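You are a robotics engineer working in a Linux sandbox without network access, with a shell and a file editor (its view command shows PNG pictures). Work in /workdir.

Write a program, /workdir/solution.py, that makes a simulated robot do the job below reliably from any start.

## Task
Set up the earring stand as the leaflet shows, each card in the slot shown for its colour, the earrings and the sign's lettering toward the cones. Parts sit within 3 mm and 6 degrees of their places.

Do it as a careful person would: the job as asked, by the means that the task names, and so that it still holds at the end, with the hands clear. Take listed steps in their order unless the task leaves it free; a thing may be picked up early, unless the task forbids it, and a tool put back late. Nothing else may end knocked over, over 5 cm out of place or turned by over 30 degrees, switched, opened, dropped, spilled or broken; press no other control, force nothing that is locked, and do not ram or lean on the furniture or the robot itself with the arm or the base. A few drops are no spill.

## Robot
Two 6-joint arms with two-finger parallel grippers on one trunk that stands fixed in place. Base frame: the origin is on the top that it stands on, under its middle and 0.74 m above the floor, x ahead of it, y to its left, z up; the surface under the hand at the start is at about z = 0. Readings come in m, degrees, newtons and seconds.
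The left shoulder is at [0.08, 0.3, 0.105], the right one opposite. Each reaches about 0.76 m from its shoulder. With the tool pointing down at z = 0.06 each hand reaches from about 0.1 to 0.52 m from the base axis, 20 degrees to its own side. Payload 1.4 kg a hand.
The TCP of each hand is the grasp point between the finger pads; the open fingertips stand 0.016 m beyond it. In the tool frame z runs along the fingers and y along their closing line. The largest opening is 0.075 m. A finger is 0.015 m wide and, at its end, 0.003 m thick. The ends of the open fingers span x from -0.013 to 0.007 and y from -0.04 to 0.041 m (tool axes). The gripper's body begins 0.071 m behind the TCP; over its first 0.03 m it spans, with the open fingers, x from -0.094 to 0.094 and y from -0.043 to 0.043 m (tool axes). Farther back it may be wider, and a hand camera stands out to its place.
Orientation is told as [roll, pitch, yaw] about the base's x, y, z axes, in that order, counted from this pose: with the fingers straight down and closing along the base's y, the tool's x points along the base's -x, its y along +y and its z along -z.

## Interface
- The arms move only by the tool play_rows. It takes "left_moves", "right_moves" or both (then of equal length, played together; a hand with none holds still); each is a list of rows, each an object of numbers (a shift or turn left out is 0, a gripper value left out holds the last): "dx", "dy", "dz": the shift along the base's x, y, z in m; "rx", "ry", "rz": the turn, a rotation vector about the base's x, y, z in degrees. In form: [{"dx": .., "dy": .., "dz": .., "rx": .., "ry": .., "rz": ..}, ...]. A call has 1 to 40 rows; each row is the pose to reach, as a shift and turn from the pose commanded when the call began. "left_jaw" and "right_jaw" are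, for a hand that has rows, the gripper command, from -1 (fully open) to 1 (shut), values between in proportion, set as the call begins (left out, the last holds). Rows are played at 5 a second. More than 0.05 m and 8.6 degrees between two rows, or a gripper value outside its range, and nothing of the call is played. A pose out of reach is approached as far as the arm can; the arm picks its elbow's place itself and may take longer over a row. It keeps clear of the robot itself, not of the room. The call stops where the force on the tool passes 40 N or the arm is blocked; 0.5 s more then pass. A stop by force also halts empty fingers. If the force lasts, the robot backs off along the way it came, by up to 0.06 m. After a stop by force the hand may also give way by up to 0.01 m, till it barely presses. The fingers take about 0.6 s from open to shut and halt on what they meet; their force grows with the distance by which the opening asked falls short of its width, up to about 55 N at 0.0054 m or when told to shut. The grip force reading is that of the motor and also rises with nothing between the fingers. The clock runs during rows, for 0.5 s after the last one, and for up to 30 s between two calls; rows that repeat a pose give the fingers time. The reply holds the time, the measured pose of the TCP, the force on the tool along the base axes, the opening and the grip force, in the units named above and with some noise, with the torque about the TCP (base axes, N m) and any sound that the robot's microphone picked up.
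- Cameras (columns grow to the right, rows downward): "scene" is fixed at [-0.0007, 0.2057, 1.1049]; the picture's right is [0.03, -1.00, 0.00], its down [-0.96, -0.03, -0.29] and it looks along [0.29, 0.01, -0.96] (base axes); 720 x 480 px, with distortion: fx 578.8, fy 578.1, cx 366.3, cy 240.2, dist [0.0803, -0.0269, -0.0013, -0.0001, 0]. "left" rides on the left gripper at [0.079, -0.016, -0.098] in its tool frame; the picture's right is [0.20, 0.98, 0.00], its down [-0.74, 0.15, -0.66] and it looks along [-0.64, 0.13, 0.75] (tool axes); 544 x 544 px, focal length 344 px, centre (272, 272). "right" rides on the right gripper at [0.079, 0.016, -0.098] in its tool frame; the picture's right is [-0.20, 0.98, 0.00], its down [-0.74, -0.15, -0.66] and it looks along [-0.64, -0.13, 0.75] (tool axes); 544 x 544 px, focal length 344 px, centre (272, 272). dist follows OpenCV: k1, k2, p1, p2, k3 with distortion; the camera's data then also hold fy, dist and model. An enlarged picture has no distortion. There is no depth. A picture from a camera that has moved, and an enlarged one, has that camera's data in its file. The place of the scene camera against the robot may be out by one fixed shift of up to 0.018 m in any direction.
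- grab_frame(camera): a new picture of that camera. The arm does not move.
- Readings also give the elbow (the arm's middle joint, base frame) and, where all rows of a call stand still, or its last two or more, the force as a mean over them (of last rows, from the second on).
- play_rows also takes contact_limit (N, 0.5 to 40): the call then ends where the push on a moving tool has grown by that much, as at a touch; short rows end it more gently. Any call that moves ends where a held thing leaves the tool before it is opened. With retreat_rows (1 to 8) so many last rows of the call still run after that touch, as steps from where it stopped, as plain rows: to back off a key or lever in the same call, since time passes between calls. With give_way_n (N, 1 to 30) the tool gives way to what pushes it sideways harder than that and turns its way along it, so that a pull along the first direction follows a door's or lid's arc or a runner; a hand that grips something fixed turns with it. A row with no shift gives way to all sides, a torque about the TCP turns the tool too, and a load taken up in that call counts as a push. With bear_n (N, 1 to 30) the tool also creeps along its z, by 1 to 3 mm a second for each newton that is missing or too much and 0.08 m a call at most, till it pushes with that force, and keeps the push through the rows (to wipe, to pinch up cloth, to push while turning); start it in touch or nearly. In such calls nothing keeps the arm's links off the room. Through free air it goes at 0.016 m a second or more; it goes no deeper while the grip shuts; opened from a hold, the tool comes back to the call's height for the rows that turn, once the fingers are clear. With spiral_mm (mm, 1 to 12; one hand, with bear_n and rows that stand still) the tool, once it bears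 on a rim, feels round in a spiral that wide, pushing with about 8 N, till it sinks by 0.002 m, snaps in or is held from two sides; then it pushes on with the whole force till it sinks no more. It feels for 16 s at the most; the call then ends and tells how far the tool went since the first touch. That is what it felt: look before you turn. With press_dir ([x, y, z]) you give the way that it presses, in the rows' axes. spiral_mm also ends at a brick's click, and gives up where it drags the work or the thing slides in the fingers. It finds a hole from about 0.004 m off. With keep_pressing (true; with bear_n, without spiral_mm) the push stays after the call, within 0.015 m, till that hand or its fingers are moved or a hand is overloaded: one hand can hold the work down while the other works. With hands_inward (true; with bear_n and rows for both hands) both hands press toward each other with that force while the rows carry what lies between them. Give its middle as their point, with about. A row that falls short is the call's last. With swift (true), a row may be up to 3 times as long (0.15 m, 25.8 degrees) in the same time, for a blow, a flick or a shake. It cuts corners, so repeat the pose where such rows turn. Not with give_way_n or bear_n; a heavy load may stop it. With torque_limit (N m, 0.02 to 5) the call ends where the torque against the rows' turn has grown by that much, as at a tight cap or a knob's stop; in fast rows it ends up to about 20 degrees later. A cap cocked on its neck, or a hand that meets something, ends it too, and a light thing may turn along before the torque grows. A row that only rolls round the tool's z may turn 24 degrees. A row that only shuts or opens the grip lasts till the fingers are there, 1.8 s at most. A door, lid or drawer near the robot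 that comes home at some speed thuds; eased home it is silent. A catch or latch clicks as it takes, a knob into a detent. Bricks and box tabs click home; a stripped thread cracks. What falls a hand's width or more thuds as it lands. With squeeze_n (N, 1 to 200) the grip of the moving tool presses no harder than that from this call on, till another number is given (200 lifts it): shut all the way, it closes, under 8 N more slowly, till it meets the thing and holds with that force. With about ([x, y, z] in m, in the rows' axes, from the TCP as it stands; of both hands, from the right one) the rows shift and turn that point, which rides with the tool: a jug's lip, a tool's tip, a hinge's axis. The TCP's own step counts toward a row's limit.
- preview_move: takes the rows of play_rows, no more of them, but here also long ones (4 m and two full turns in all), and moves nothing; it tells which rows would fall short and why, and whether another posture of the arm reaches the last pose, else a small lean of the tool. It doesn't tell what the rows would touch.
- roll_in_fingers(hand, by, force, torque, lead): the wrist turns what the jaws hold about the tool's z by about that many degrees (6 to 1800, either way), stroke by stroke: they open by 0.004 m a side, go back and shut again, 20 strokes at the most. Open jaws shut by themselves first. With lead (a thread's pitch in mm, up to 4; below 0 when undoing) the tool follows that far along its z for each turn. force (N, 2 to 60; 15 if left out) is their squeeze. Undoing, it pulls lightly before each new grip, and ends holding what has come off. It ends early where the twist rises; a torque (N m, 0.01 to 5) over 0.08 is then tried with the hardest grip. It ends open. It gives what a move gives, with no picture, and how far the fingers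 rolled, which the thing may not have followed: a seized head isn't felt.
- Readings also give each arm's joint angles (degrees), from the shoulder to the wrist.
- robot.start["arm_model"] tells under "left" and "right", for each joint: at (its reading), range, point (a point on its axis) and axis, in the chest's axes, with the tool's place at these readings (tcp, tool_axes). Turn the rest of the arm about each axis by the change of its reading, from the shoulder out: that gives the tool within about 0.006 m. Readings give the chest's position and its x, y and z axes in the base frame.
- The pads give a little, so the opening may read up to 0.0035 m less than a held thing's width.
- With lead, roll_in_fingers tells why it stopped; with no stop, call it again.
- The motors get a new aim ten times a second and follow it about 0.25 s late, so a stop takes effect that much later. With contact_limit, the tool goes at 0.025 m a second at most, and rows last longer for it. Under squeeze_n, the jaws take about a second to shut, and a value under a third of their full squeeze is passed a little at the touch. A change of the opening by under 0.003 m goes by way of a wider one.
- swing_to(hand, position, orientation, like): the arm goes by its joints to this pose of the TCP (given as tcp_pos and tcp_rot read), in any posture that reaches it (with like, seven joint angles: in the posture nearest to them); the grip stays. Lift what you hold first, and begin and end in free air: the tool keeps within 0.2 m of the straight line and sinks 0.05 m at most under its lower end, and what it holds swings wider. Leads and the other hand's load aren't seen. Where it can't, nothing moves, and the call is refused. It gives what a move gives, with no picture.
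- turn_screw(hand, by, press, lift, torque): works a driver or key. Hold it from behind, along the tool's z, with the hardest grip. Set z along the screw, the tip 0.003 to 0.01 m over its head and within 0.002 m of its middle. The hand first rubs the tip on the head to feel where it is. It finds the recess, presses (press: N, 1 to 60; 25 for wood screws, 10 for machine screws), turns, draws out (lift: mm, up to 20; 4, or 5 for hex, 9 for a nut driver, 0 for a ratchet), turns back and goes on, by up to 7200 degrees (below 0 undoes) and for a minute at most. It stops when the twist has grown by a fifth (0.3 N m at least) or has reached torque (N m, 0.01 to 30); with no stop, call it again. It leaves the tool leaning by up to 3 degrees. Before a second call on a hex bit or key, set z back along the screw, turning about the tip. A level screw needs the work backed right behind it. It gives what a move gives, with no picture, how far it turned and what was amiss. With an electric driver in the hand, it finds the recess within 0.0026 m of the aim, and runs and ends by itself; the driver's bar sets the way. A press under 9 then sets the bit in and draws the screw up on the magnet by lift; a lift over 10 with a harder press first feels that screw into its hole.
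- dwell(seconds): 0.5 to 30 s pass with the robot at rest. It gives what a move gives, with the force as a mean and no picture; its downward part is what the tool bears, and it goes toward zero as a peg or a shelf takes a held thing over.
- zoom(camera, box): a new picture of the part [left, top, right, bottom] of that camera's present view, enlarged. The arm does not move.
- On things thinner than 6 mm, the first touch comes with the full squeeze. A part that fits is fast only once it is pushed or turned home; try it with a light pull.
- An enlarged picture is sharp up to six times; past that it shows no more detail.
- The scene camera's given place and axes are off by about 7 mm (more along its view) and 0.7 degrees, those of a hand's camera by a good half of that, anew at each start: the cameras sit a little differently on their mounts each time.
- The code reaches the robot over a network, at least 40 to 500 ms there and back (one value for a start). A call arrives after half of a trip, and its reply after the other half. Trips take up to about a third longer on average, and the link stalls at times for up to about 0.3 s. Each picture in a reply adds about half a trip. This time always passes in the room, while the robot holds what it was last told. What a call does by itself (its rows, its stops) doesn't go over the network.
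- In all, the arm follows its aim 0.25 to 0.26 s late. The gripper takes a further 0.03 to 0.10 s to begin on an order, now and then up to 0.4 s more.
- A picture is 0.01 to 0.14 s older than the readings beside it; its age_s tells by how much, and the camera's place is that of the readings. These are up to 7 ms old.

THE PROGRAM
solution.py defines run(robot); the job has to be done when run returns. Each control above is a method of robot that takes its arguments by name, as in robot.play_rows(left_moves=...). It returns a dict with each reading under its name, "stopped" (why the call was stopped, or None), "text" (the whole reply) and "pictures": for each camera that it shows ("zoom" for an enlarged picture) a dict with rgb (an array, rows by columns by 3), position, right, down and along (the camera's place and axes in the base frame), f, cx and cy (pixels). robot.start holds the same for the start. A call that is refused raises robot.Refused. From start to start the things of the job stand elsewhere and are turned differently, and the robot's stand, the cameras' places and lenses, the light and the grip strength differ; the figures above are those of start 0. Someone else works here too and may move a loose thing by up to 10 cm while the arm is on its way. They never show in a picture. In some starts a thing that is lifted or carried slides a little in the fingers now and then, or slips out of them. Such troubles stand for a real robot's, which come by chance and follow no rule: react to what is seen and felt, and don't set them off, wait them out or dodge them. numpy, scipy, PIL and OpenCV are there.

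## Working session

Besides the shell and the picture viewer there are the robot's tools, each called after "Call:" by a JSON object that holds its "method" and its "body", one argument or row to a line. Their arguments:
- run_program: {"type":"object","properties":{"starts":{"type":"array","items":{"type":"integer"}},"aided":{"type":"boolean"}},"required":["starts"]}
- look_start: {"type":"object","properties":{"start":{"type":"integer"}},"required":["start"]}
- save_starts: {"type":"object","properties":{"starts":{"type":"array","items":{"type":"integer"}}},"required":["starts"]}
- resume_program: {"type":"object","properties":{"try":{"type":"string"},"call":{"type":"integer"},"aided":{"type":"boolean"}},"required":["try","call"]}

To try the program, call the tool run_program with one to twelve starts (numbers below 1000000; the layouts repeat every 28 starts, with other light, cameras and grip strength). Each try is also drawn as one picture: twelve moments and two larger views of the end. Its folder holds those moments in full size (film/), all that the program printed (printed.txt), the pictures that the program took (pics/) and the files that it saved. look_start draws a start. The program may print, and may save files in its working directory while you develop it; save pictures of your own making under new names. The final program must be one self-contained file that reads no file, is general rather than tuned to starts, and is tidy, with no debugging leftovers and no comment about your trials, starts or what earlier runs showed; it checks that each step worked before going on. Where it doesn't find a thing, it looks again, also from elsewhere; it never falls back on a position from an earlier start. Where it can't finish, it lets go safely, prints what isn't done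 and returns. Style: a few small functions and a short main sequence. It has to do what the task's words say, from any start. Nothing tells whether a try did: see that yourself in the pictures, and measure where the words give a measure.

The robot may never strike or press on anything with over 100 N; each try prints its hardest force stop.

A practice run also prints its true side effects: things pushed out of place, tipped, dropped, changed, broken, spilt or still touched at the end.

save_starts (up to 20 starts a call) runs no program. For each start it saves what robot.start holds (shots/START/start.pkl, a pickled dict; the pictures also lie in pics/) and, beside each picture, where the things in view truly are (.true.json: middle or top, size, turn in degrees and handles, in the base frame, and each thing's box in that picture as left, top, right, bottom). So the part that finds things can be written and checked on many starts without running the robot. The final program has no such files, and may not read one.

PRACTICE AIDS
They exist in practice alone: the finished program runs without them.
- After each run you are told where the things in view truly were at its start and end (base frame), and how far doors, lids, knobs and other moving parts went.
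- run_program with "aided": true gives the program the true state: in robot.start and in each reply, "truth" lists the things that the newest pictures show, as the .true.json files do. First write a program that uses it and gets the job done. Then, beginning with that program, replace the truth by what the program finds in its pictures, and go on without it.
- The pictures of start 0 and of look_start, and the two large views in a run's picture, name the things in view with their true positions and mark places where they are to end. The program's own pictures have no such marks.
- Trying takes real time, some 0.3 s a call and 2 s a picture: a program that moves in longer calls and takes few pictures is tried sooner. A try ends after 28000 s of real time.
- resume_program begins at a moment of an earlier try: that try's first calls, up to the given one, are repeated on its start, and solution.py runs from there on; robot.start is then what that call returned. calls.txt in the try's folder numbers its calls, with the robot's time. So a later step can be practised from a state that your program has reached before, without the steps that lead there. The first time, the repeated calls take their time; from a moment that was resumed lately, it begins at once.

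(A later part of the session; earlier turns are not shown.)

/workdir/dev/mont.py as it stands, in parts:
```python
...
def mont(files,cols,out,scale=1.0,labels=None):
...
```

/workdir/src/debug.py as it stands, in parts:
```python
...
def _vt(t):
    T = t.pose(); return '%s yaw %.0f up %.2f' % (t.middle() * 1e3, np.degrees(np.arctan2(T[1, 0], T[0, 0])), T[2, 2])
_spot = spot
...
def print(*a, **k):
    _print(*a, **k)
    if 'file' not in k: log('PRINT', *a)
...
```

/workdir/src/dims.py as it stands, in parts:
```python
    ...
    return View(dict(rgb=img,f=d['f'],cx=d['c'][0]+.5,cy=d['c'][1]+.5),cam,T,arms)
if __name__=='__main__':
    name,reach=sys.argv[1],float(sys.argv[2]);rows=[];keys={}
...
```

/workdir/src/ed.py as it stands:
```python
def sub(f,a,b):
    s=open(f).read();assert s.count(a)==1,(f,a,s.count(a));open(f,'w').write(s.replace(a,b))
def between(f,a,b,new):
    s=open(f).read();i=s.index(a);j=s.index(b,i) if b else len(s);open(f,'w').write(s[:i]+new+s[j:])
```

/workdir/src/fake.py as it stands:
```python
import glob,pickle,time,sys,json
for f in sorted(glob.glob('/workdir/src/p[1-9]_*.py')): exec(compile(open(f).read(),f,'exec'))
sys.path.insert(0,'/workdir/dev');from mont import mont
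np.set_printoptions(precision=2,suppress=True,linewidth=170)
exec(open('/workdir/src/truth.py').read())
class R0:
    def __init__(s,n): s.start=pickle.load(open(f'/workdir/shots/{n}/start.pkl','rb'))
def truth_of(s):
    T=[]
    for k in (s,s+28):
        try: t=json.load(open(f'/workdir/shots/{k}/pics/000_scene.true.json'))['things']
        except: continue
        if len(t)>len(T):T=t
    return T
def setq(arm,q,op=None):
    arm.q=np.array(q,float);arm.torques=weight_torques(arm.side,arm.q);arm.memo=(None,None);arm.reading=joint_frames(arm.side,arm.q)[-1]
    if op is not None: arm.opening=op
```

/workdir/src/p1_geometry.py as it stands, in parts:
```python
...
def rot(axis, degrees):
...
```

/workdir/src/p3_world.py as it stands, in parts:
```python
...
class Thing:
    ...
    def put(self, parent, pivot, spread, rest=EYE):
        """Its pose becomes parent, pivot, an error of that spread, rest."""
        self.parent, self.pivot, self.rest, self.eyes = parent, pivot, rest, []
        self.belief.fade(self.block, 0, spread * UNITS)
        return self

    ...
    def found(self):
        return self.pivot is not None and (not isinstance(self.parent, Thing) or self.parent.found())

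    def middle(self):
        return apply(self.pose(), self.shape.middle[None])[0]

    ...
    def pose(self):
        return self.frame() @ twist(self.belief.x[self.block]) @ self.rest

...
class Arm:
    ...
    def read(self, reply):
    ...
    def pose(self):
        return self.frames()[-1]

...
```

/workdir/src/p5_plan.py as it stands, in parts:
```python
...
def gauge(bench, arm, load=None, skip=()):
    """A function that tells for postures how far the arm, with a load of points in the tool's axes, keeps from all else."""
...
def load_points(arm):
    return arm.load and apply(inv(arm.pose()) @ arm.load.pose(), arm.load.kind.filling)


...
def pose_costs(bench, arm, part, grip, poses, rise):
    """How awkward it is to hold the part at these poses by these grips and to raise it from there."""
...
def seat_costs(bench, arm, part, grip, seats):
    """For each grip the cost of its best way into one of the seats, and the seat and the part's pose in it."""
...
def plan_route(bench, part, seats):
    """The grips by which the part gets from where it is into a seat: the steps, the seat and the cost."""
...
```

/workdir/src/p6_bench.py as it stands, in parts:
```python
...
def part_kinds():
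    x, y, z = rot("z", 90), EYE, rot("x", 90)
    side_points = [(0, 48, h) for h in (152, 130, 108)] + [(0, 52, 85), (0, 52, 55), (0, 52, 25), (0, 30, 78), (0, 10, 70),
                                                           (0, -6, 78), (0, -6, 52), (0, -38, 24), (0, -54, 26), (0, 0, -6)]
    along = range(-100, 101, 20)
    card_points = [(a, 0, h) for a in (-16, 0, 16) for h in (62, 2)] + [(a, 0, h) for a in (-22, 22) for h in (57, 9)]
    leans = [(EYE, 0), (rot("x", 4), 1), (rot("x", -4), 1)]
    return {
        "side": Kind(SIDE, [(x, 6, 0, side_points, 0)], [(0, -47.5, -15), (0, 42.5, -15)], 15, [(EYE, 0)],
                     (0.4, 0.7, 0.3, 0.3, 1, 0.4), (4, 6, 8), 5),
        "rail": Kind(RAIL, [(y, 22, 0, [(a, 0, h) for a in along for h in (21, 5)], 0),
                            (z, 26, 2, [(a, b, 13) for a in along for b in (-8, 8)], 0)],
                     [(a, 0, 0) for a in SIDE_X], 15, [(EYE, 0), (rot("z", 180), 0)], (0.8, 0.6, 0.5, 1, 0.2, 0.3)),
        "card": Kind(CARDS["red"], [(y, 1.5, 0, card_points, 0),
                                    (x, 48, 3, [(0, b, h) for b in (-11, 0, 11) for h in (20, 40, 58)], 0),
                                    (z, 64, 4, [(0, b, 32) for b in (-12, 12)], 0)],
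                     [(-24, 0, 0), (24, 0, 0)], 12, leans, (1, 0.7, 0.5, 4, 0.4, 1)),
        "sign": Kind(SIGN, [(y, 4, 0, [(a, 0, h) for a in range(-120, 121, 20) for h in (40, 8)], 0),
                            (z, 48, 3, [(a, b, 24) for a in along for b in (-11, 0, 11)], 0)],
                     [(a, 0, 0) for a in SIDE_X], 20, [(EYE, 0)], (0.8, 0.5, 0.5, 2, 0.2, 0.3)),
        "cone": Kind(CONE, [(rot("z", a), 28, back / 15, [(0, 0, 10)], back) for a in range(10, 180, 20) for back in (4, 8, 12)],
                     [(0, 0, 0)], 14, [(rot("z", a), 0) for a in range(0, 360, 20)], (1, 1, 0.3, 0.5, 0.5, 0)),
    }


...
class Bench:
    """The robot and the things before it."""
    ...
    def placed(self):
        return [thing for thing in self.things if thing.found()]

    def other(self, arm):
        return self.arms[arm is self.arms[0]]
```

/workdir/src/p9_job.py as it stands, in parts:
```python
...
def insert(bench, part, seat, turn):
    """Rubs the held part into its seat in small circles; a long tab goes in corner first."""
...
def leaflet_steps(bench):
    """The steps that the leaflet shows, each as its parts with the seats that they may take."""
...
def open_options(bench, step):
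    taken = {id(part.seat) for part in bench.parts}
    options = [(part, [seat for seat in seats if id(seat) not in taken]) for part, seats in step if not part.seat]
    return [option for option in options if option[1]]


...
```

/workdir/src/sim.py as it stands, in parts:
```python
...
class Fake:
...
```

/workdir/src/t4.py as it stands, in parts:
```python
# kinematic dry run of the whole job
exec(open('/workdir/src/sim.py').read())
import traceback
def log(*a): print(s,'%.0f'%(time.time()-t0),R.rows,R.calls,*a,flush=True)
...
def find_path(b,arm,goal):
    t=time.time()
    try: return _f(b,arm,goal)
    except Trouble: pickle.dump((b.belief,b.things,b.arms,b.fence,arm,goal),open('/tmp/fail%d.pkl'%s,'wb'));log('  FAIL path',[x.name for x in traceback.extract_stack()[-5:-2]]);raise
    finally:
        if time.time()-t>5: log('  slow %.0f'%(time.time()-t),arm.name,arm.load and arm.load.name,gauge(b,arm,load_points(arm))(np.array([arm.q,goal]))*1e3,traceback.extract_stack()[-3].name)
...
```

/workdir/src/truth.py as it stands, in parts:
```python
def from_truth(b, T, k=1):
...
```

```bash
cd /workdir/runs; sed -n 280,310p 017_start0/log.txt | cut -c1-210; echo; sed -n 257,288p 017_start9/log.txt | cut -c1-210
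```

```text
[224|1024|148] ROUTE orange card ['left'] 13.7
[225|1033|148]      r 28 follow err [-0.8 -0.3  1.8] F [-1.3, 0.4, 0.0] op 9.3 rel [-0.3 -0.3  0.1  0.6  0.1 -0. ] 
[225|1033|148] fric [0.5 2.4 1.5 2.3 1.3 1.9] bias [-1.9 -0.5 -0.3  0.2  1.7  0.2]
[225|1033|148] TAKE orange card left at [ 0. 11. 40.] z [ 0.  0. -1.] x [-0. -1.  0.]
[226|1034|148]      jaws l 74.0 -> 74.1 0.0
[227|1041|149]      l 34 follow err [-2.5  0.1  1. ] F [-0.5, 0.9, 0.1] op 74.1  
[228|1044|149]   ov84 left plin100 card96 side70 rail23 cone69 *oran97 red 99 whit91 gree100 pink95 
[229|1048|150]      l 14 follow err [ 0.1 -0.4 -0.4] F [1.6, -0.4, 0.5] op 74.1  
[230|1051|150]      jaws l 0.0 -> 0.2 29.4
[230|1051|150] RECOVER orange card Traceback (most recent call last):
  File "solution.py", line 1755, in mount
    pick_up(bench, part, step)
    ~~~~~~~^^^^^^^^^^^^^^^^^^^
  File "solution.py", line 1611, in pick_up
    take(bench, part, step.arm, step.grip)
    ~~~~^^^^^^^^^^^^^^^^^^^^^^^^^^^^^^^^^^
  File "solution.py", line 1831, in g
    r = f(*a, **k)
  File "solution.py", line 1597, in take
    raise Trouble(f"the hand missed the {part.name}")
<run_path>.Trouble: the hand missed the orange card

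[231|1053|150]      jaws l 74.0 -> 74.0 0.0
[232|1058|150]      l 16 follow err [-0.1  0.4 -0.1] F [-0.5, 0.3, -0.7] op 74.0  
[233|1059|150]      jaws r 35.3 -> 35.1 0.0
[234|1066|150]      l 40 follow err [ 0.1 -1.1  0.3] F [-0.6, -0.5, -1.0] op 74.0  
[235|1068|151]   ov85 scene *plin97 card98 part88 side93 side95 rail99 rail92 sign98 yell94 blue99 oran50 blac34 red 100 gree92 pink100 
[236|1074|152]      r 17 follow err [-0.3 -1.1 -2.1] F [-1.0, -0.5, -0.7] op 35.1  
[237|1077|153]   ov86 right plin100 card95 side95 rail63 cone100 *oran100 blac100 red 100 whit76 gree100 pink97 
[237|1077|153]    inspected orange card True [334.3  22.7  43.5] yaw -90 up 1.00
[237|1077|153] PRINT Trying again: the hand missed the orange card

[188|974|153] ROUTE yellow card ['right'] 2.7
[189|980|153]      l 22 follow err [-0.9  0.2  1.2] F [0.2, -0.1, -1.5] op 47.9 rel [   0.2    0.7    0.    -0.2   -0.7 -179.8] 
[189|980|153] fric [2.  3.1 1.2 1.2 2.9 1.7] bias [ 2.6  0.6 -0.9 -3.6 -2.3 -1.3]
[189|980|153] TAKE yellow card right at [ 0.  0. 62.] z [-0.5  0.  -0.9] x [ 0.9 -0.  -0.5]
[190|981|153]      jaws r 27.5 -> 27.7 0.0
[191|988|153]      r 24 follow err [ 2.   1.6 -0.7] F [1.1, -0.1, 0.2] op 27.7  
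[192|991|154]   ov70 right plin100 card88 side85 side99 rail83 cone93 *yell83 blue100 oran78 blac95 red 96 gree100 pink93 
[193|996|154]      r 8 follow err [ 1.3 -0.6  0.3] F [-0.4, -0.3, -0.1] op 27.7  
[194|997|154]      r 1 glide err [ 0.7 -1.   0.1] F [-0.2, 0.7, -0.8] op 27.7  
[195|1000|154]      jaws r 0.0 -> 0.2 51.7
[195|1000|154] RECOVER yellow card Traceback (most recent call last):
  File "solution.py", line 1755, in mount
    pick_up(bench, part, step)
    ~~~~~~~^^^^^^^^^^^^^^^^^^^
  File "solution.py", line 1611, in pick_up
    take(bench, part, step.arm, step.grip)
    ~~~~^^^^^^^^^^^^^^^^^^^^^^^^^^^^^^^^^^
  File "solution.py", line 1831, in g
    r = f(*a, **k)
  File "solution.py", line 1597, in take
    raise Trouble(f"the hand missed the {part.name}")
<run_path>.Trouble: the hand missed the yellow card

[196|1003|154]      jaws l 73.9 -> 73.7 0.1
[197|1005|155]      jaws r 48.0 -> 47.6 0.0
[198|1007|155]      r 3 follow err [-0.6  0.4 -0.2] F [0.7, -0.6, 0.7] op 47.6  
[199|1012|155]      r 26 follow err [-1.6 -1.5  1.7] F [0.4, 1.5, 0.0] op 47.6  
[200|1016|156]   ov71 scene *plin93 card98 part95 side100 side97 rail97 rail98 cone55 sign100 yell92 blue98 oran54 blac100 red 92 gree100 pink69 
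[201|1024|157]      r 19 follow err [ 0.6 -0.1 -0.2] F [-0.3, 0.2, 0.2] op 47.6  
[202|1026|158]   ov72 right card99 *yell95 blue100 oran100 blac100 red 100 gree100 pink69 
[202|1026|158]    inspected yellow card True [ 323.3 -289.9   43.8] yaw -89 up 1.00
[202|1026|158] PRINT Trying again: the hand missed the yellow card
```

```bash
cd /workdir/runs; sed -n 240,281p 017_start21/log.txt | cut -c1-210; echo; sed -n 359,391p 017_start21/log.txt | cut -c1-200
```

```text
[176|1011|173] ROUTE yellow card ['right'] 12.6
[177|1020|173]      l 29 follow err [-0.6 -0.8  3.6] F [0.4, -0.3, 0.4] op 47.8 rel [  0.2   0.2  -0.1   0.1  -0.3 180. ] 
[177|1020|173] fric [1.3 2.1 1.7 3.8 0.8 1.1] bias [ 0.6 -0.7 -1.  -1.4  0.  -0.8]
[177|1020|173] TAKE yellow card right at [ 0.  0. 62.] z [ 0.3  0.  -1. ] x [-1.   0.  -0.3]
[178|1021|173]      jaws r 27.5 -> 27.3 0.1
[179|1026|173]      r 20 follow err [0.3 1.1 0.6] F [-1.7, -0.1, -1.5] op 27.3  
[180|1029|174]   ov63 right card100 cone100 cone74 *yell94 blue99 blac100 red 96 pink100 
[181|1032|174]      r 10 follow err [1.8 0.3 0.5] F [0.0, 0.0, 0.3] op 27.3  
[182|1034|174]      r 1 glide err [-0.1 -0.2 -0.8] F [-1.6, -0.4, 0.2] op 27.3  
[183|1036|174]      jaws r 0.0 -> 0.8 39.5
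[184|1039|174]      r 4 glide err [-1.  -0.2  0.5] F [0.5, 1.3, -0.2] op 0.8  
[185|1042|175]   ov64 right card97 cone84 cone69 blue100 blac100 red 93 pink93 *yell87 
[185|1042|175] INSERT yellow card
[186|1055|176]      r 29 follow err [0.5 1.4 0.9] F [1.3, 2.8, 2.3] op 0.8 rel [17.3 -1.1 36.4  2.5 -1.6 -2.9] 
[187|1058|176]   ov65 right plin100 card53 part97 side94 side89 rail92 rail51 sign100 *yell97 gree99 rel [17.2 -1.4 35.7  2.4 -1.4 -2.9]
[188|1061|177]   ov66 scene *plin98 card96 part8 side96 side95 rail81 rail74 cone82 oran100 rel [17.3 -1.4 35.7  2.4 -1.4 -2.9]
[189|1064|177]      r 4 follow err [1.1 1.2 0.7] F [0.4, 0.2, 0.5] op 0.8 rel [ 1.7  1.3 18.   0.5 -0.2 -0.1] 
[190|1066|178]   ov67 right plin98 card51 part97 side94 side90 rail95 rail75 sign100 *yell95 gree100 rel [ 1.8  1.6 18.2  0.5 -0.4  0. ]
[191|1070|178]   ov68 scene *plin95 card96 part20 side90 side94 rail85 rail84 rel [ 1.8  1.6 18.2  0.5 -0.4  0. ]
[192|1072|178]      r 1 glide err [-0.2  0.1 -1.7] F [0.5, -0.8, 0.4] op 0.8 rel [-0.4 -0.3 14.  -0.3  0.1 -0. ] 
[193|1076|178]      r 10 rub err [-0.2 -0.1  1.6] F [0.1, 0.3, 0.1] op 0.8 rel [-0.5  0.7  5.9  0.2  0.   0.3] 
[194|1079|178]      r 5 rub err [-0.2  0.   2.2] F [0.9, 0.3, 1.3] op 0.8 rel [-0.6  0.5  0.1  0.1  0.1  0.3] 
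[195|1082|179]   ov69 right plin94 card54 part96 side100 side96 rail96 rail78 sign49 *yell100 gree99 rel [-0.   0.1  0.3  0.1 -0.   0.2]
[196|1085|179]      jaws r 27.5 -> 27.7 0.1
[197|1087|179]      r 11 follow err [-0.3 -0.8 -0.3] F [-0.8, -0.7, 0.1] op 27.7 rel [-0.1 -0.4 -0.2 -4.  -0.   0.1] 
[198|1090|181]   ov70 right plin97 card70 part93 side93 side94 rail93 rail76 sign95 gree98 *yell92 rel [ 0.4 -2.2  1.9 -2.7  1.4 -3.2]
[198|1090|181] RECOVER yellow card Traceback (most recent call last):
  File "solution.py", line 1758, in mount
    set_down(bench, part, *choice)
    ~~~~~~~~^^^^^^^^^^^^^^^^^^^^^^
  File "solution.py", line 1702, in set_down
    raise Trouble(f"the {part.name} doesn't sit in its place")
<run_path>.Trouble: the yellow card doesn't sit in its place

[199|1092|181]      jaws l 73.8 -> 73.9 0.0
[200|1094|181]      jaws r 53.7 -> 53.6 0.0
[201|1100|181]      r 29 follow err [0.6 0.2 1.8] F [0.5, 0.6, 0.7] op 53.6  
[202|1104|182]   ov71 scene *plin99 card98 part63 side89 side99 rail94 rail94 cone89 cone100 sign96 yell45 oran92 blac100 gree100 pink83 
[203|1111|184]      l 25 follow err [-0.1 -0.6  1.7] F [-0.7, 0.4, 1.0] op 73.9  
[204|1113|185]   ov72 left plin79 card71 side92 side79 rail100 rail94 cone89 *yell83 blue89 oran73 blac100 red 100 gree100 pink64 
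[204|1113|185]    inspected yellow card True [161.7  44.8 142.2] yaw 16 up 1.00
[204|1113|185] PRINT Trying again: the yellow card doesn't sit in its place

[269|1354|212] ROUTE yellow card ['left'] 10.4
[270|1361|212]      r 30 follow err [ 0.8  1.3 -0. ] F [-0.3, -0.5, -1.0] op 19.9 rel [-0.1  0.2  0.2  1.2 -1.  -1.2] 
[270|1361|212] fric [0.8 3.  2.2 2.1 1.8 1.7] bias [ 0.4 -0.2  1.3 -2.3 -0.8  1. ]
[270|1361|212] TAKE yellow card left at [  0. -11.  58.] z [-0.  -0.3 -1. ] x [ 0.   1.  -0.3]
[271|1364|212]      jaws l 74.0 -> 74.0 0.1
[272|1371|213]      l 27 follow err [ 0.9 -0.7  0.9] F [0.3, 0.4, 0.8] op 74.0  
[273|1374|214]   ov97 left plin85 card65 rail87 cone100 *yell95 blue60 oran98 red 83 gree70 pink67 
[274|1377|214]      l 7 follow err [-1.3  0.4 -2.7] F [-0.6, 1.5, -2.1] op 74.0  
[275|1379|214]      l 1 glide err [ 0.7 -0.8  0.7] F [0.7, 0.2, 0.8] op 74.0  
[276|1381|214]      jaws l 0.0 -> 0.0 39.5
[276|1381|214] RECOVER yellow card Traceback (most recent call last):
  File "solution.py", line 1755, in mount
    pick_up(bench, part, step)
    ~~~~~~~^^^^^^^^^^^^^^^^^^^
  File "solution.py", line 1611, in pick_up
    take(bench, part, step.arm, step.grip)
    ~~~~^^^^^^^^^^^^^^^^^^^^^^^^^^^^^^^^^^
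  File "solution.py", line 1831, in g
    r = f(*a, **k)
  File "solution.py", line 1597, in take
    raise Trouble(f"the hand missed the {part.name}")
<run_path>.Trouble: the hand missed the yellow card

[277|1383|214]      jaws l 27.5 -> 28.2 0.1
[278|1386|214]      l 8 follow err [-0.6  0.9 -0.5] F [0.3, 0.4, 0.1] op 28.2  
[279|1387|214]      jaws r 45.9 -> 45.5 0.1
[280|1396|215]      l 30 follow err [ 0.9 -1.7  2.3] F [-0.1, -0.2, 0.2] op 28.2  
[281|1399|216]   ov98 scene *plin99 card82 part62 side93 side96 rail95 rail85 cone96 cone96 sign96 yell91 blue60 oran79 blac54 gree36 pink86 
[282|1408|217]      l 20 follow err [ 0.5 -0.7  1.1] F [0.1, 1.4, 0.7] op 28.2  
[283|1411|218]   ov99 left plin81 card47 part94 side79 side86 rail86 rail99 *yell99 blue76 oran58 blac88 
[283|1411|218]    inspected yellow card True [161.4  45.8 142.7] yaw 20 up 0.99
[283|1411|218] PRINT Trying again: the hand missed the yellow card
[283|1412|218] ROUTE yellow card ['right'] 19.6
```

```bash
cd /workdir/src; cat vw.py; python vw.py 017_start21 3 0.9 69 o69 70 o70 72 o72; cd ../runs; sed -n 218,247p 017_start2/log.txt | cut -c1-170 | grep -v "^ "; sed -n 440,476p 017_start2/log.txt | cut -c1-170| grep -v "^  [ ~^]"
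```

```text
# usage: vw.py run cols scale n1 n2 ...  (raw views; prefix o for overlay)
import sys,pickle,cv2,numpy as np
sys.path.insert(0,'/workdir/dev');from mont import mont
run=sys.argv[1];V=None;ims=[]
for a in sys.argv[4:]:
    if ':' in a: run,a=a.split(':');V=None
    if a[0]=='o': im=cv2.imread(f'/workdir/runs/{run}/ov{int(a[1:]):03d}.jpg');im=cv2.resize(im,None,fx=1/1.5*float(sys.argv[3]),fy=1/1.5*float(sys.argv[3]),interpolation=cv2.INTER_AREA)
    else:
        V=V or {d['n']:d for d in pickle.load(open(f'/workdir/runs/{run}/views.pkl','rb'))}
        im=cv2.imdecode(V[int(a)]['png'],1)[...,::-1];im=(255*(im/255.)**.75).astype(np.uint8);im=cv2.resize(im,None,fx=float(sys.argv[3]),fy=float(sys.argv[3]),interpolation=cv2.INTER_AREA)
    ims.append(np.ascontiguousarray(im))
mont(ims,int(sys.argv[2]),'/workdir/v/a.png',1,sys.argv[4:])
[170|811|129] ROUTE yellow card ['left', 'right'] 15.8
[170|811|129] fric [1.7 1.4 2.  1.9 3.  0.9] bias [ 0.1 -1.  -1.9  0.7 -1.4  0.4]
[170|811|129] TAKE yellow card left at [ 0.  0. 62.] z [ 0.3  0.  -1. ] x [-1.   0.  -0.3]
[171|813|129]      jaws l 27.5 -> 27.7 0.0
[171|846|153] RECOVER yellow card ile "solution.py", line 1755, in mount
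<run_path>.Trouble: no free way was found

[172|873|153]      jaws l 53.7 -> 53.6 0.1
[173|875|153]      jaws r 58.5 -> 58.5 0.1
[174|883|154]      l 22 follow err [ 1.2 -0.3  1.5] F [0.1, 0.7, 0.1] op 53.6  
[175|886|155]   ov63 scene *plin95 card90 part93 side96 rail67 rail82 sign100 yell92 blue100 oran92 blac100 red 100 gree100 pink100 
[176|894|155]      r 16 follow err [ 0.1  0.3 -0.1] F [-1.6, -0.9, -0.5] op 58.5  
[177|896|156]   ov64 right card100 *yell100 blue100 oran75 blac100 red 100 gree88 pink97 
[177|896|156]    inspected yellow card True [331.5 -91.5  42.8] yaw -90 up 1.00
[177|896|156] PRINT Trying again: no free way was found
[329|1545|217] ROUTE yellow card ['left', 'right'] 20.3
[331|1565|217]      l 35 follow err [ 0.2  1.1 -0.7] F [0.0, 0.6, -0.2] op 0.7  
[331|1565|217] fric [1.6 1.9 1.5 2.2 1.6 1.4] bias [ 1.4 -0.  -0.5 -1.8 -0.8 -0.4]
[331|1565|217] TAKE yellow card right at [ 0.  0. 62.] z [ 0.9  0.  -0.5] x [-0.5  0.  -0.9]
[332|1567|217]      jaws r 27.5 -> 27.2 0.1
[333|1578|218]      r 19 follow err [-0.8  0.1 -0.3] F [0.7, -2.0, 0.3] op 27.2  
[334|1582|219]   ov100 right plin100 part78 side92 side99 rail97 rail92 sign100 *yell76 blue33 oran60 blac92 
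[335|1589|220]      r 12 follow err [-0.5  0.1 -0.5] F [-0.6, -0.6, -0.7] op 27.2  
[336|1591|220]      jaws r 0.0 -> 0.3 58.6
[337|1593|220]      jaws l 27.5 -> 27.4 0.0
[338|1601|222]      l 11 follow err [-0.3  0.5 -0.4] F [0.5, 0.7, 1.0] op 27.4  
[340|1617|223]      l 41 follow err [-0.6  0.   0.2] F [0.5, 0.1, -0.1] op 27.4  
[340|1617|223] INSERT yellow card
[340|1617|223] RECOVER yellow card .py", line 1758, in mount
  File "solution.py", line 1695, in set_down
  File "solution.py", line 1831, in g
  File "solution.py", line 1671, in insert
  File "solution.py", line 1251, in travel
  File "solution.py", line 908, in find_path
<run_path>.Trouble: the goal is blocked

[341|1618|223]      jaws l 53.4 -> 53.3 0.1
[342|1623|223]      r 19 follow err [ 0.5 -1.2  1.7] F [0.2, -0.7, 0.3] op 0.3  
[343|1626|224]   ov101 scene *plin97 card85 part98 side86 rail72 rail78 sign100 blue67 oran50 blac60 red 100 gree46 pink100 
[343|1626|224] PRINT Trying again: the goal is blocked
[343|1626|224] ROUTE yellow card ['right'] 17.9
[343|1626|224] INSERT yellow card
```

View /workdir/v/a.png

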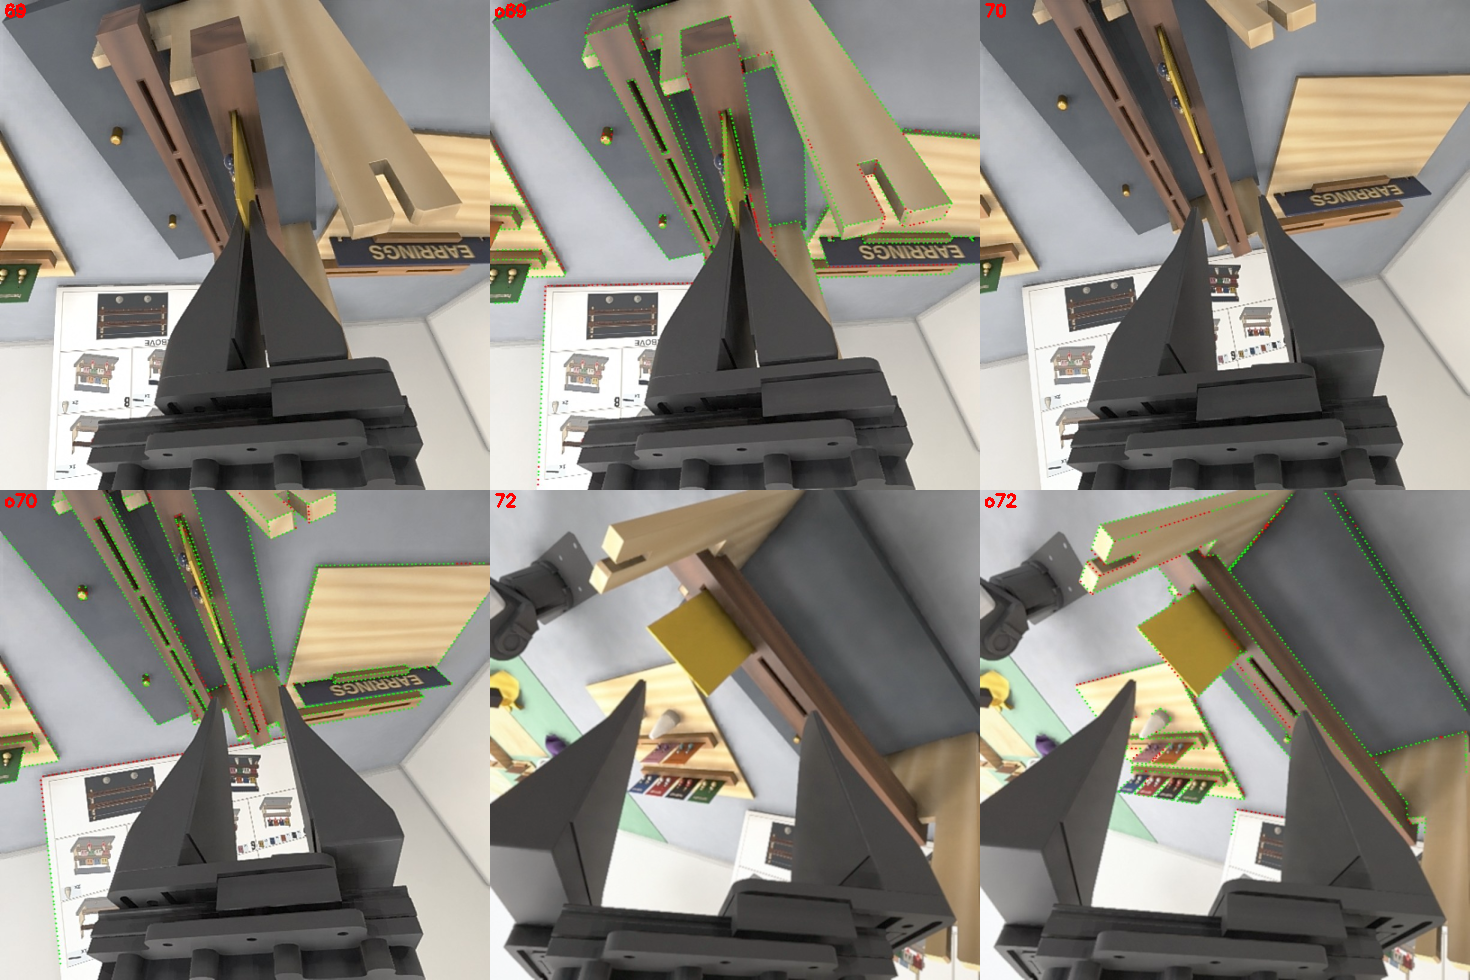

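```bash
cd /workdir/src
cat > cone.py <<'E'
# route diagnostics for cones / rails with the stand complete
exec(open('/workdir/src/sim.py').read())
KINDS=part_kinds();part_kinds=lambda:KINDS
def staged(s,upto):
    R=Fake(s);b=Bench(R);from_truth(b,R.start['truth']);b.cones=[c for c in b.cones if c.found()]
    for a in b.arms: setq(a,[a.side*60,-70,150,20,0,0])
    for i,step in enumerate(leaflet_steps(b)):
        if i==upto: return b,step
        while open_options(b,step):
            p,se=open_options(b,step)[0];p.put(b.plinth,se[0].pose,p.kind.play);p.seat=se[0]
if __name__=='__main__':
  for s in map(int,sys.argv[2:]):
    b,step=staged(s,int(sys.argv[1]));P=b.plinth.pose()
    print(s,'plinth',P[:2,3]*1e3,'yaw %.0f'%np.degrees(np.arctan2(P[1,0],P[0,0])))
    p=step[0][0];g=p.kind.grips
    for seat in step[0][1]:
        print('   seat',(P@seat.pose)[:3,3]*1e3,[(a.name[0],int(np.isfinite(c).sum()),round(c.min(),1)) for a in b.arms for c in [seat_costs(b,a,p,g,[seat])[0]]])
    for p,seats in step:
        t=time.time()
        print('   part',p.middle()*1e3,'up %.1f'%p.pose()[2,2],[(a.name[0],int(np.isfinite(c).sum()),round(c.min(),1)) for a in b.arms for c in [pose_costs(b,a,p,g,p.pose(),p.lift)]],
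              [(r[0] and ''.join(x.arm.name[0] for x in r[0]),round(r[2],1)) for se in seats for r in [plan_route(b,p,[se])]],'%.0fs'%(time.time()-t),flush=True)
E
export OMP_NUM_THREADS=1; (python cone.py 6 0 6 12 14 > /tmp/a.txt 2>&1 &  python cone.py 6 15 17 25 23 > /tmp/b.txt 2>&1; wait); cat /tmp/a.txt /tmp/b.txt; python cone.py 1 13
```

```text
0 plinth [305. 239.] yaw -94
   seat [243.07 299.47  22.  ] [('l', 108, np.float64(1.6)), ('r', 18, np.float64(2.6))]
   seat [235.25 187.74  22.  ] [('l', 108, np.float64(1.6)), ('r', 36, np.float64(2.4))]
   part [ 363. -127.   36.] up 1.0 [('l', 2, np.float64(2.3)), ('r', 15, np.float64(1.7))] [('lrl', np.float64(20.3)), ('lrl', np.float64(20.1))] 12s
   part [ 409. -238.   27.] up 1.0 [('l', 0, np.float64(inf)), ('r', 34, np.float64(1.7))] [('rlr', np.float64(20.4)), ('rlr', np.float64(20.4))] 12s
6 plinth [239.  47.] yaw -175
   seat [289.03 117.63  22.  ] [('l', 72, np.float64(1.6)), ('r', 72, np.float64(2.3))]
   seat [177.46 107.87  22.  ] [('l', 108, np.float64(1.6)), ('r', 72, np.float64(2.1))]
   part [ 456. -339.   36.] up 1.0 [('l', 0, np.float64(inf)), ('r', 59, np.float64(1.3))] [('r', np.float64(5.0)), ('r', np.float64(4.4))] 13s
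   part [ 577. -220.   27.] up 1.0 [('l', 0, np.float64(inf)), ('r', 0, np.float64(inf))] [(None, inf), (None, inf)] 12s
12 plinth [302. 131.] yaw -93
   seat [239.02 190.38  22.  ] [('l', 108, np.float64(1.6)), ('r', 36, np.float64(2.4))]
   seat [233.16  78.53  22.  ] [('l', 108, np.float64(1.6)), ('r', 108, np.float64(1.6))]
   part [140. 124.  27.] up 1.0 [('l', 31, np.float64(1.7)), ('r', 25, np.float64(1.7))] [('l', np.float64(4.4)), ('r', np.float64(4.3))] 12s
   part [484. -63.  27.] up 1.0 [('l', 0, np.float64(inf)), ('r', 0, np.float64(inf))] [(None, inf), (None, inf)] 13s
14 plinth [319.  54.] yaw -90
   seat [253. 110.  22.] [('l', 108, np.float64(1.6)), ('r', 90, np.float64(1.6))]
   seat [253.  -2.  22.] [('l', 108, np.float64(1.6)), ('r', 108, np.float64(1.6))]
   part [ 160. -152.   27.] up 1.0 [('l', 22, np.float64(1.7)), ('r', 34, np.float64(1.7))] [('l', np.float64(4.4)), ('l', np.float64(4.4))] 14s
   part [ 515.93 -186.18    9.47] up -0.2 [('l', 0, np.float64(inf)), ('r', 0, np.float64(inf))] [(None, inf), (None, inf)] 14s
15 plinth [306.  82.] yaw 10
   seat [262.31   7.28  22.  ] [('l', 90, np.float64(1.6)), ('r', 90, np.float64(1.6))]
   seat [372.61  26.73  22.  ] [('l', 90, np.float64(1.6)), ('r', 72, np.float64(1.6))]
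   part [ 546.93 -155.81    9.47] up -0.2 [('l', 0, np.float64(inf)), ('r', 0, np.float64(inf))] [(None, inf), (None, inf)] 12s
   part [ 114. -139.   27.] up 1.0 [('l', 22, np.float64(1.7)), ('r', 28, np.float64(1.7))] [('l', np.float64(4.4)), ('l', np.float64(4.5))] 12s
17 plinth [284. 203.] yaw 173
   seat [347.63 261.68  22.  ] [('l', 90, np.float64(1.6)), ('r', 0, np.float64(inf))]
   seat [236.46 275.33  22.  ] [('l', 108, np.float64(1.6)), ('r', 0, np.float64(inf))]
   part [ 598. -172.   27.] up 1.0 [('l', 0, np.float64(inf)), ('r', 1, np.float64(4.4))] [(None, inf), (None, inf)] 14s
   part [144. -53.  27.] up 1.0 [('l', 26, np.float64(1.7)), ('r', 31, np.float64(1.7))] [('l', np.float64(4.5)), ('l', np.float64(4.5))] 10s
25 plinth [348.  78.] yaw 172
   seat [412.64 135.56  22.  ] [('l', 72, np.float64(1.6)), ('r', 0, np.float64(inf))]
   seat [301.73 151.15  22.  ] [('l', 90, np.float64(1.6)), ('r', 0, np.float64(inf))]
   part [421. -90.  27.] up 1.0 [('l', 0, np.float64(inf)), ('r', 9, np.float64(1.7))] [(None, inf), (None, inf)] 11s
   part [ 215. -143.   36.] up 1.0 [('l', 39, np.float64(1.5)), ('r', 71, np.float64(1.3))] [('l', np.float64(4.1)), ('l', np.float64(4.1))] 10s
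23 plinth [337. 138.] yaw 146
   seat [420.33 161.4   22.  ] [('l', 90, np.float64(1.6)), ('r', 0, np.float64(inf))]
   seat [327.48 224.03  22.  ] [('l', 90, np.float64(1.6)), ('r', 0, np.float64(inf))]
   part [ 460. -328.   27.] up 1.0 [('l', 0, np.float64(inf)), ('r', 32, np.float64(1.7))] [(None, inf), (None, inf)] 13s
13 plinth [304. 240.] yaw -90
   seat [288.5 240.   47. ] [('l', 100, np.float64(0.8)), ('r', 14, np.float64(0.4))]
   part [607.   607.    13.03] up 1.0 [('l', 0, np.float64(inf)), ('r', 0, np.float64(inf))] [(None, inf)] 1s
   part [154.   462.    19.02] up 1.0 [('l', 62, np.float64(0.9)), ('r', 0, np.float64(inf))] [('l', np.float64(2.0))] 1s
```

```bash
cd /workdir/src; python - <<'E'
import sys,cv2
sys.path.insert(0,'/workdir/dev');from mont import mont
L=[6,12,13,14,15,25]
mont([cv2.imread(f'/workdir/shots/{s}/pics/000_scene.png') for s in L],3,'/workdir/v/a.png',0.8,[str(s) for s in L])
E
```

```text
(no output)
```

View /workdir/v/a.png

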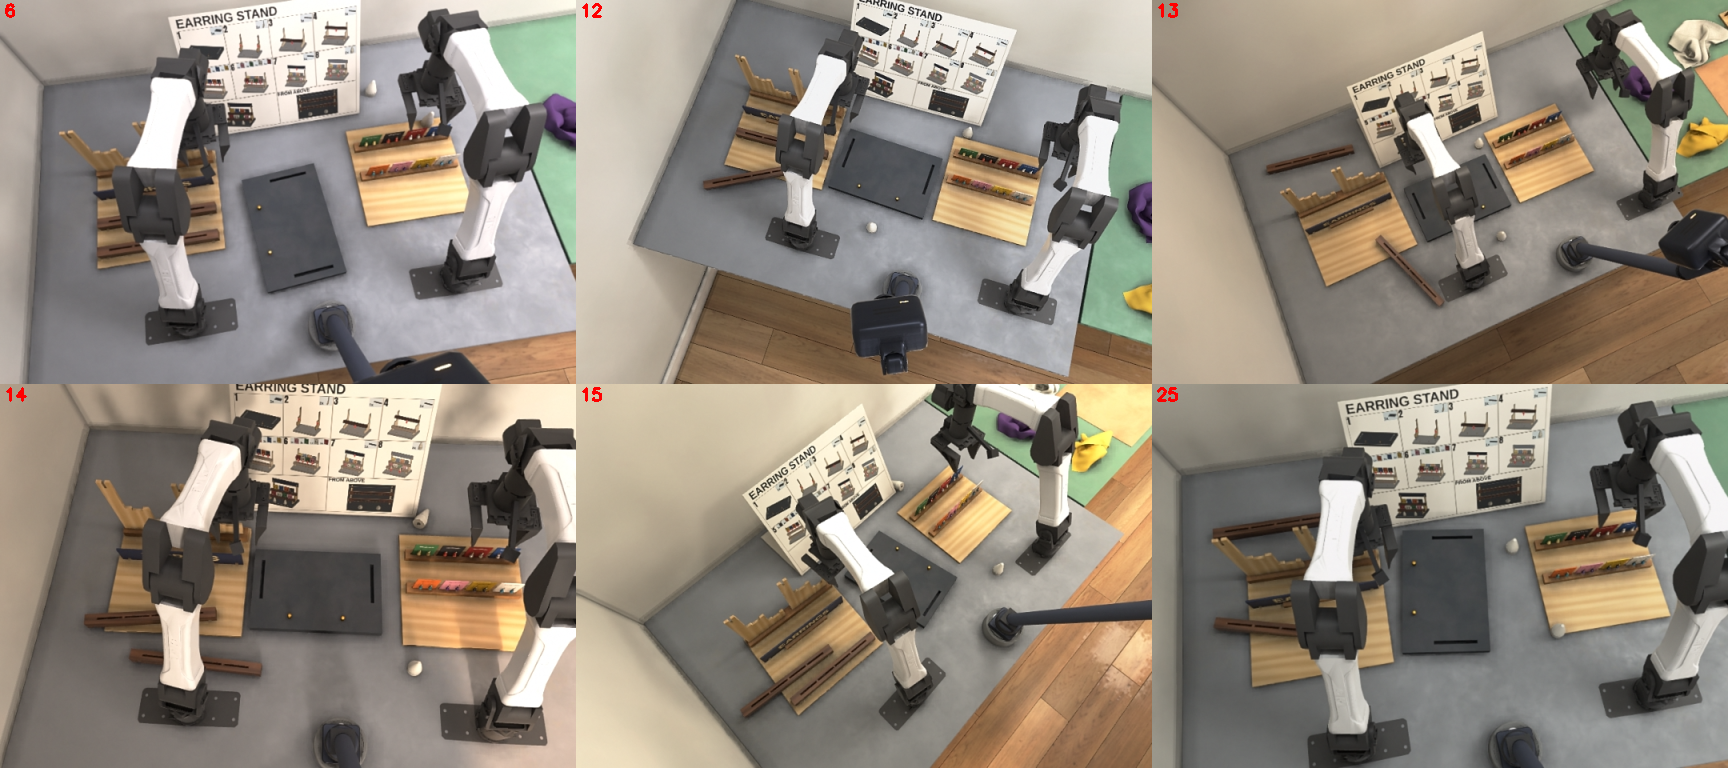

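```bash
cd /workdir/src; export OMP_NUM_THREADS=1; python - <<'E'
exec(open('ed.py').read())
sub('p6_bench.py',"""                                    (x, 48, 3, [(0, b, h) for b in (-11, 0, 11) for h in (20, 40, 58)], 0),
                                    (z, 64, 4, [(0, b, 32) for b in (-12, 12)], 0)],""",
"""                                    *[(x, 48, 4, [(0, 0, h) for h in (20, 40, 56)], back) for back in (0, 11)],
                                    (z, 64, 5, [(0, 0, 32)], 11)],""")
sub('p6_bench.py',"""                            (z, 48, 3, [(a, b, 24) for a in along for b in (-11, 0, 11)], 0)],""",
"""                            *[(z, 48, 4, [(a, 0, 24) for a in along], back) for back in (0, 11)]],""")
sub('p6_bench.py',"""[(rot("z", a), 28, back / 15, [(0, 0, 10)], back) for a in range(10, 180, 20) for back in (4, 8, 12)],""",
"""[(rot("z", a), width, cost, [(0, 0, h)], back) for a in range(10, 180, 20)
                            for h, back, width, cost in ((11, 6, 28, 0), (12, 12, 28, 0.5), (18, 12, 28, 1.5), (28, 12, 23, 3))],""")
sub('t4.py',"log('  FAIL path',[x.name for x in traceback.extract_stack()[-5:-2]]);raise","log('  FAIL path',[x.name for x in traceback.extract_stack()[-5:-2]],arm.name,arm.load and arm.load.name,why(b,arm,arm.q),'|',why(b,arm,goal),goal);raise")
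open('sim.py','a').write('''
def why(b,arm,q,op=None,skip=()):
    allt=b.placed()+[b.other(arm),b.fence];own=gauge(b,arm,load_points(arm),allt)(q[None],op)[0]
    r={t.name:gauge(b,arm,load_points(arm),[u for u in allt if u is not t])(q[None],op)[0] for t in allt if t not in skip}
    return ('own %.0f '%(own*1e3))*(own<.03)+' '.join('%s %.0f'%(n,g*1e3) for n,g in r.items() if g<min(own,.02))
''')
E
sed -i "s/return ('own %.0f '%(own\*1e3))\*(own<.03)/return ('own %.0f '%(own*1e3))*int(own<.03)/" sim.py
sed -i 's/round(c.min(),1)/float(round(c.min(),1))/g; s/round(r\[2\],1)/float(round(r[2],1))/' cone.py
(python cone.py 6 0 6 12 14 15 17 25 23 2>&1 | grep -v seat > /tmp/a.txt &  timeout 500 python t4.py 11 14 2>&1 | grep -v Trying > /tmp/b.txt; wait); cat /tmp/a.txt /tmp/b.txt
```

```text
0 plinth [305. 239.] yaw -94
   part [ 363. -127.   36.] up 1.0 [('l', 26, 0.7), ('r', 91, 0.7)] [('l', 4.4), ('l', 4.4)] 13s
   part [ 409. -238.   27.] up 1.0 [('l', 3, 1.5), ('r', 155, 0.0)] [('r', 4.5), ('r', 3.6)] 14s
6 plinth [239.  47.] yaw -175
   part [ 456. -339.   36.] up 1.0 [('l', 0, inf), ('r', 159, 0.0)] [('r', 4.1), ('r', 3.0)] 17s
   part [ 577. -220.   27.] up 1.0 [('l', 0, inf), ('r', 6, 1.1)] [('r', 5.1), ('r', 10.2)] 15s
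12 plinth [302. 131.] yaw -93
   part [140. 124.  27.] up 1.0 [('l', 138, 0.0), ('r', 104, 0.0)] [('l', 2.8), ('r', 2.8)] 15s
   part [484. -63.  27.] up 1.0 [('l', 2, 1.3), ('r', 53, 0.0)] [('r', 4.7), ('r', 4.8)] 16s
14 plinth [319.  54.] yaw -90
   part [ 160. -152.   27.] up 1.0 [('l', 102, 0.0), ('r', 167, 0.0)] [('l', 2.8), ('l', 2.8)] 16s
   part [ 515.93 -186.18    9.47] up -0.2 [('l', 0, inf), ('r', 1, 5.1)] [('rlr', 22.5), ('rlr', 22.4)] 16s
15 plinth [306.  82.] yaw 10
   part [ 546.93 -155.81    9.47] up -0.2 [('l', 0, inf), ('r', 0, inf)] [(None, inf), (None, inf)] 14s
   part [ 114. -139.   27.] up 1.0 [('l', 95, 0.0), ('r', 137, 0.0)] [('l', 2.8), ('r', 3.1)] 15s
17 plinth [284. 203.] yaw 173
   part [ 598. -172.   27.] up 1.0 [('l', 0, inf), ('r', 43, 0.0)] [(None, inf), ('rlrl', 26.2)] 16s
   part [144. -53.  27.] up 1.0 [('l', 118, 0.0), ('r', 153, 0.0)] [('l', 3.1), ('l', 3.1)] 13s
25 plinth [348.  78.] yaw 172
   part [421. -90.  27.] up 1.0 [('l', 6, 0.4), ('r', 59, 0.0)] [('l', 5.3), ('l', 5.3)] 13s
   part [ 215. -143.   36.] up 1.0 [('l', 99, 0.0), ('r', 185, 0.0)] [('l', 2.7), ('l', 2.7)] 13s
23 plinth [337. 138.] yaw 146
   part [ 460. -328.   27.] up 1.0 [('l', 0, inf), ('r', 160, 0.0)] [(None, inf), ('rlrl', 25.7)] 14s
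11 24 815 94   FAIL path ['mount', 'set_down', 'insert'] right black card card board 8 red card 8 green card 8 | rail 5 left -8 [ 80.23  33.31  49.71  73.11 -40.66 -52.36]
11 25 841 96   FAIL path ['mount', 'set_down', 'insert'] right black card  | rail 5 left -8 [ 80.23  33.3   49.71  73.12 -40.66 -52.36]
11 26 842 97   FAIL path ['mount', 'set_down', 'insert'] right black card  | rail 5 left -8 [ 80.23  33.3   49.71  73.12 -40.66 -52.36]
11 27 843 98   FAIL path ['mount', 'set_down', 'insert'] right black card  | rail 5 left -8 [ 80.23  33.3   49.71  73.12 -40.66 -52.36]
11 28 844 99   FAIL path ['mount', 'set_down', 'insert'] right black card  | rail 5 left -8 [ 80.23  33.3   49.71  73.12 -40.66 -52.36]
11 62 1727 192   FAIL path ['mount', 'set_down', 'insert'] right pink card card board 8 | black card 13 left -25 [ 82.15  38.2   53.25  63.12 -39.68 -55.61]
11 63 1747 194   FAIL path ['mount', 'set_down', 'insert'] right pink card  | black card 13 left -25 [ 82.15  38.19  53.25  63.12 -39.68 -55.61]
11 64 1748 195   FAIL path ['mount', 'set_down', 'insert'] right pink card  | black card 13 left -25 [ 82.15  38.19  53.25  63.12 -39.68 -55.61]
11 65 1749 196   FAIL path ['mount', 'set_down', 'insert'] right pink card  | black card 13 left -25 [ 82.15  38.19  53.25  63.12 -39.68 -55.61]
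11 67 1750 197   FAIL path ['mount', 'set_down', 'insert'] right pink card  | black card 13 left -25 [ 82.15  38.19  53.25  63.12 -39.68 -55.61]
11 90 1797 201   slow 21 left None [10.33  5.75] take
11 95 1935 214   FAIL path ['mount', 'set_down', 'insert'] right pink card  | rail 15 black card 13 left -28 fence 15 [ 85.53  32.57  67.94  61.76 -26.19 115.1 ]
11 96 1955 216   FAIL path ['mount', 'set_down', 'insert'] right pink card  | rail 15 black card 13 left -28 fence 15 [ 85.53  32.57  67.94  61.76 -26.19 115.1 ]
11 97 1956 217   FAIL path ['mount', 'set_down', 'insert'] right pink card  | rail 15 black card 13 left -28 fence 15 [ 85.53  32.57  67.94  61.76 -26.19 115.1 ]
11 98 1957 218   FAIL path ['mount', 'set_down', 'insert'] right pink card  | rail 15 black card 13 left -28 fence 15 [ 85.53  32.57  67.94  61.76 -26.19 115.1 ]
Giving up: the goal is blocked
Not done: cone, cone, sign, green card, pink card
11 98 1958 219 sid:inf sid:l0 sid:l3 rai:l2 rai:l5 yel:rl13 blu:r2 ora:rlr13 bla:r5 bla:r8 bla:r12 bla:r16 bla:r20 bla:rlrl21 ora:lrl15 red:l5 whi:r5 gre:r5 pin:r2 pin:r5 pin:r9 pin:r13 pin:r17 pin:rlr19 pin:r11 pin:r15 pin:r19
14 10 379 44   FAIL path ['pick_up', 'take', 'take'] right None  | table 2 fixtures 11 rail 13 left -15 [81.07 58.82 39.74 49.24  2.48  4.27]
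14 13 420 48   FAIL path ['pick_up', 'take', 'take'] right None  | table 2 fixtures 10 rail 13 left -15 [80.88 51.12 54.27 42.48  2.57  4.44]
The stand is set up.
14 82 1993 220 sid:inf sid:l2 sid:l1 rai:l3 rai:r3 rai:r8 rai:rl11 yel:r4 blu:r4 ora:r1 bla:r4 red:r2 whi:r3 gre:r1 pin:r1 sig:l6 con:l3 con:rlr22
```

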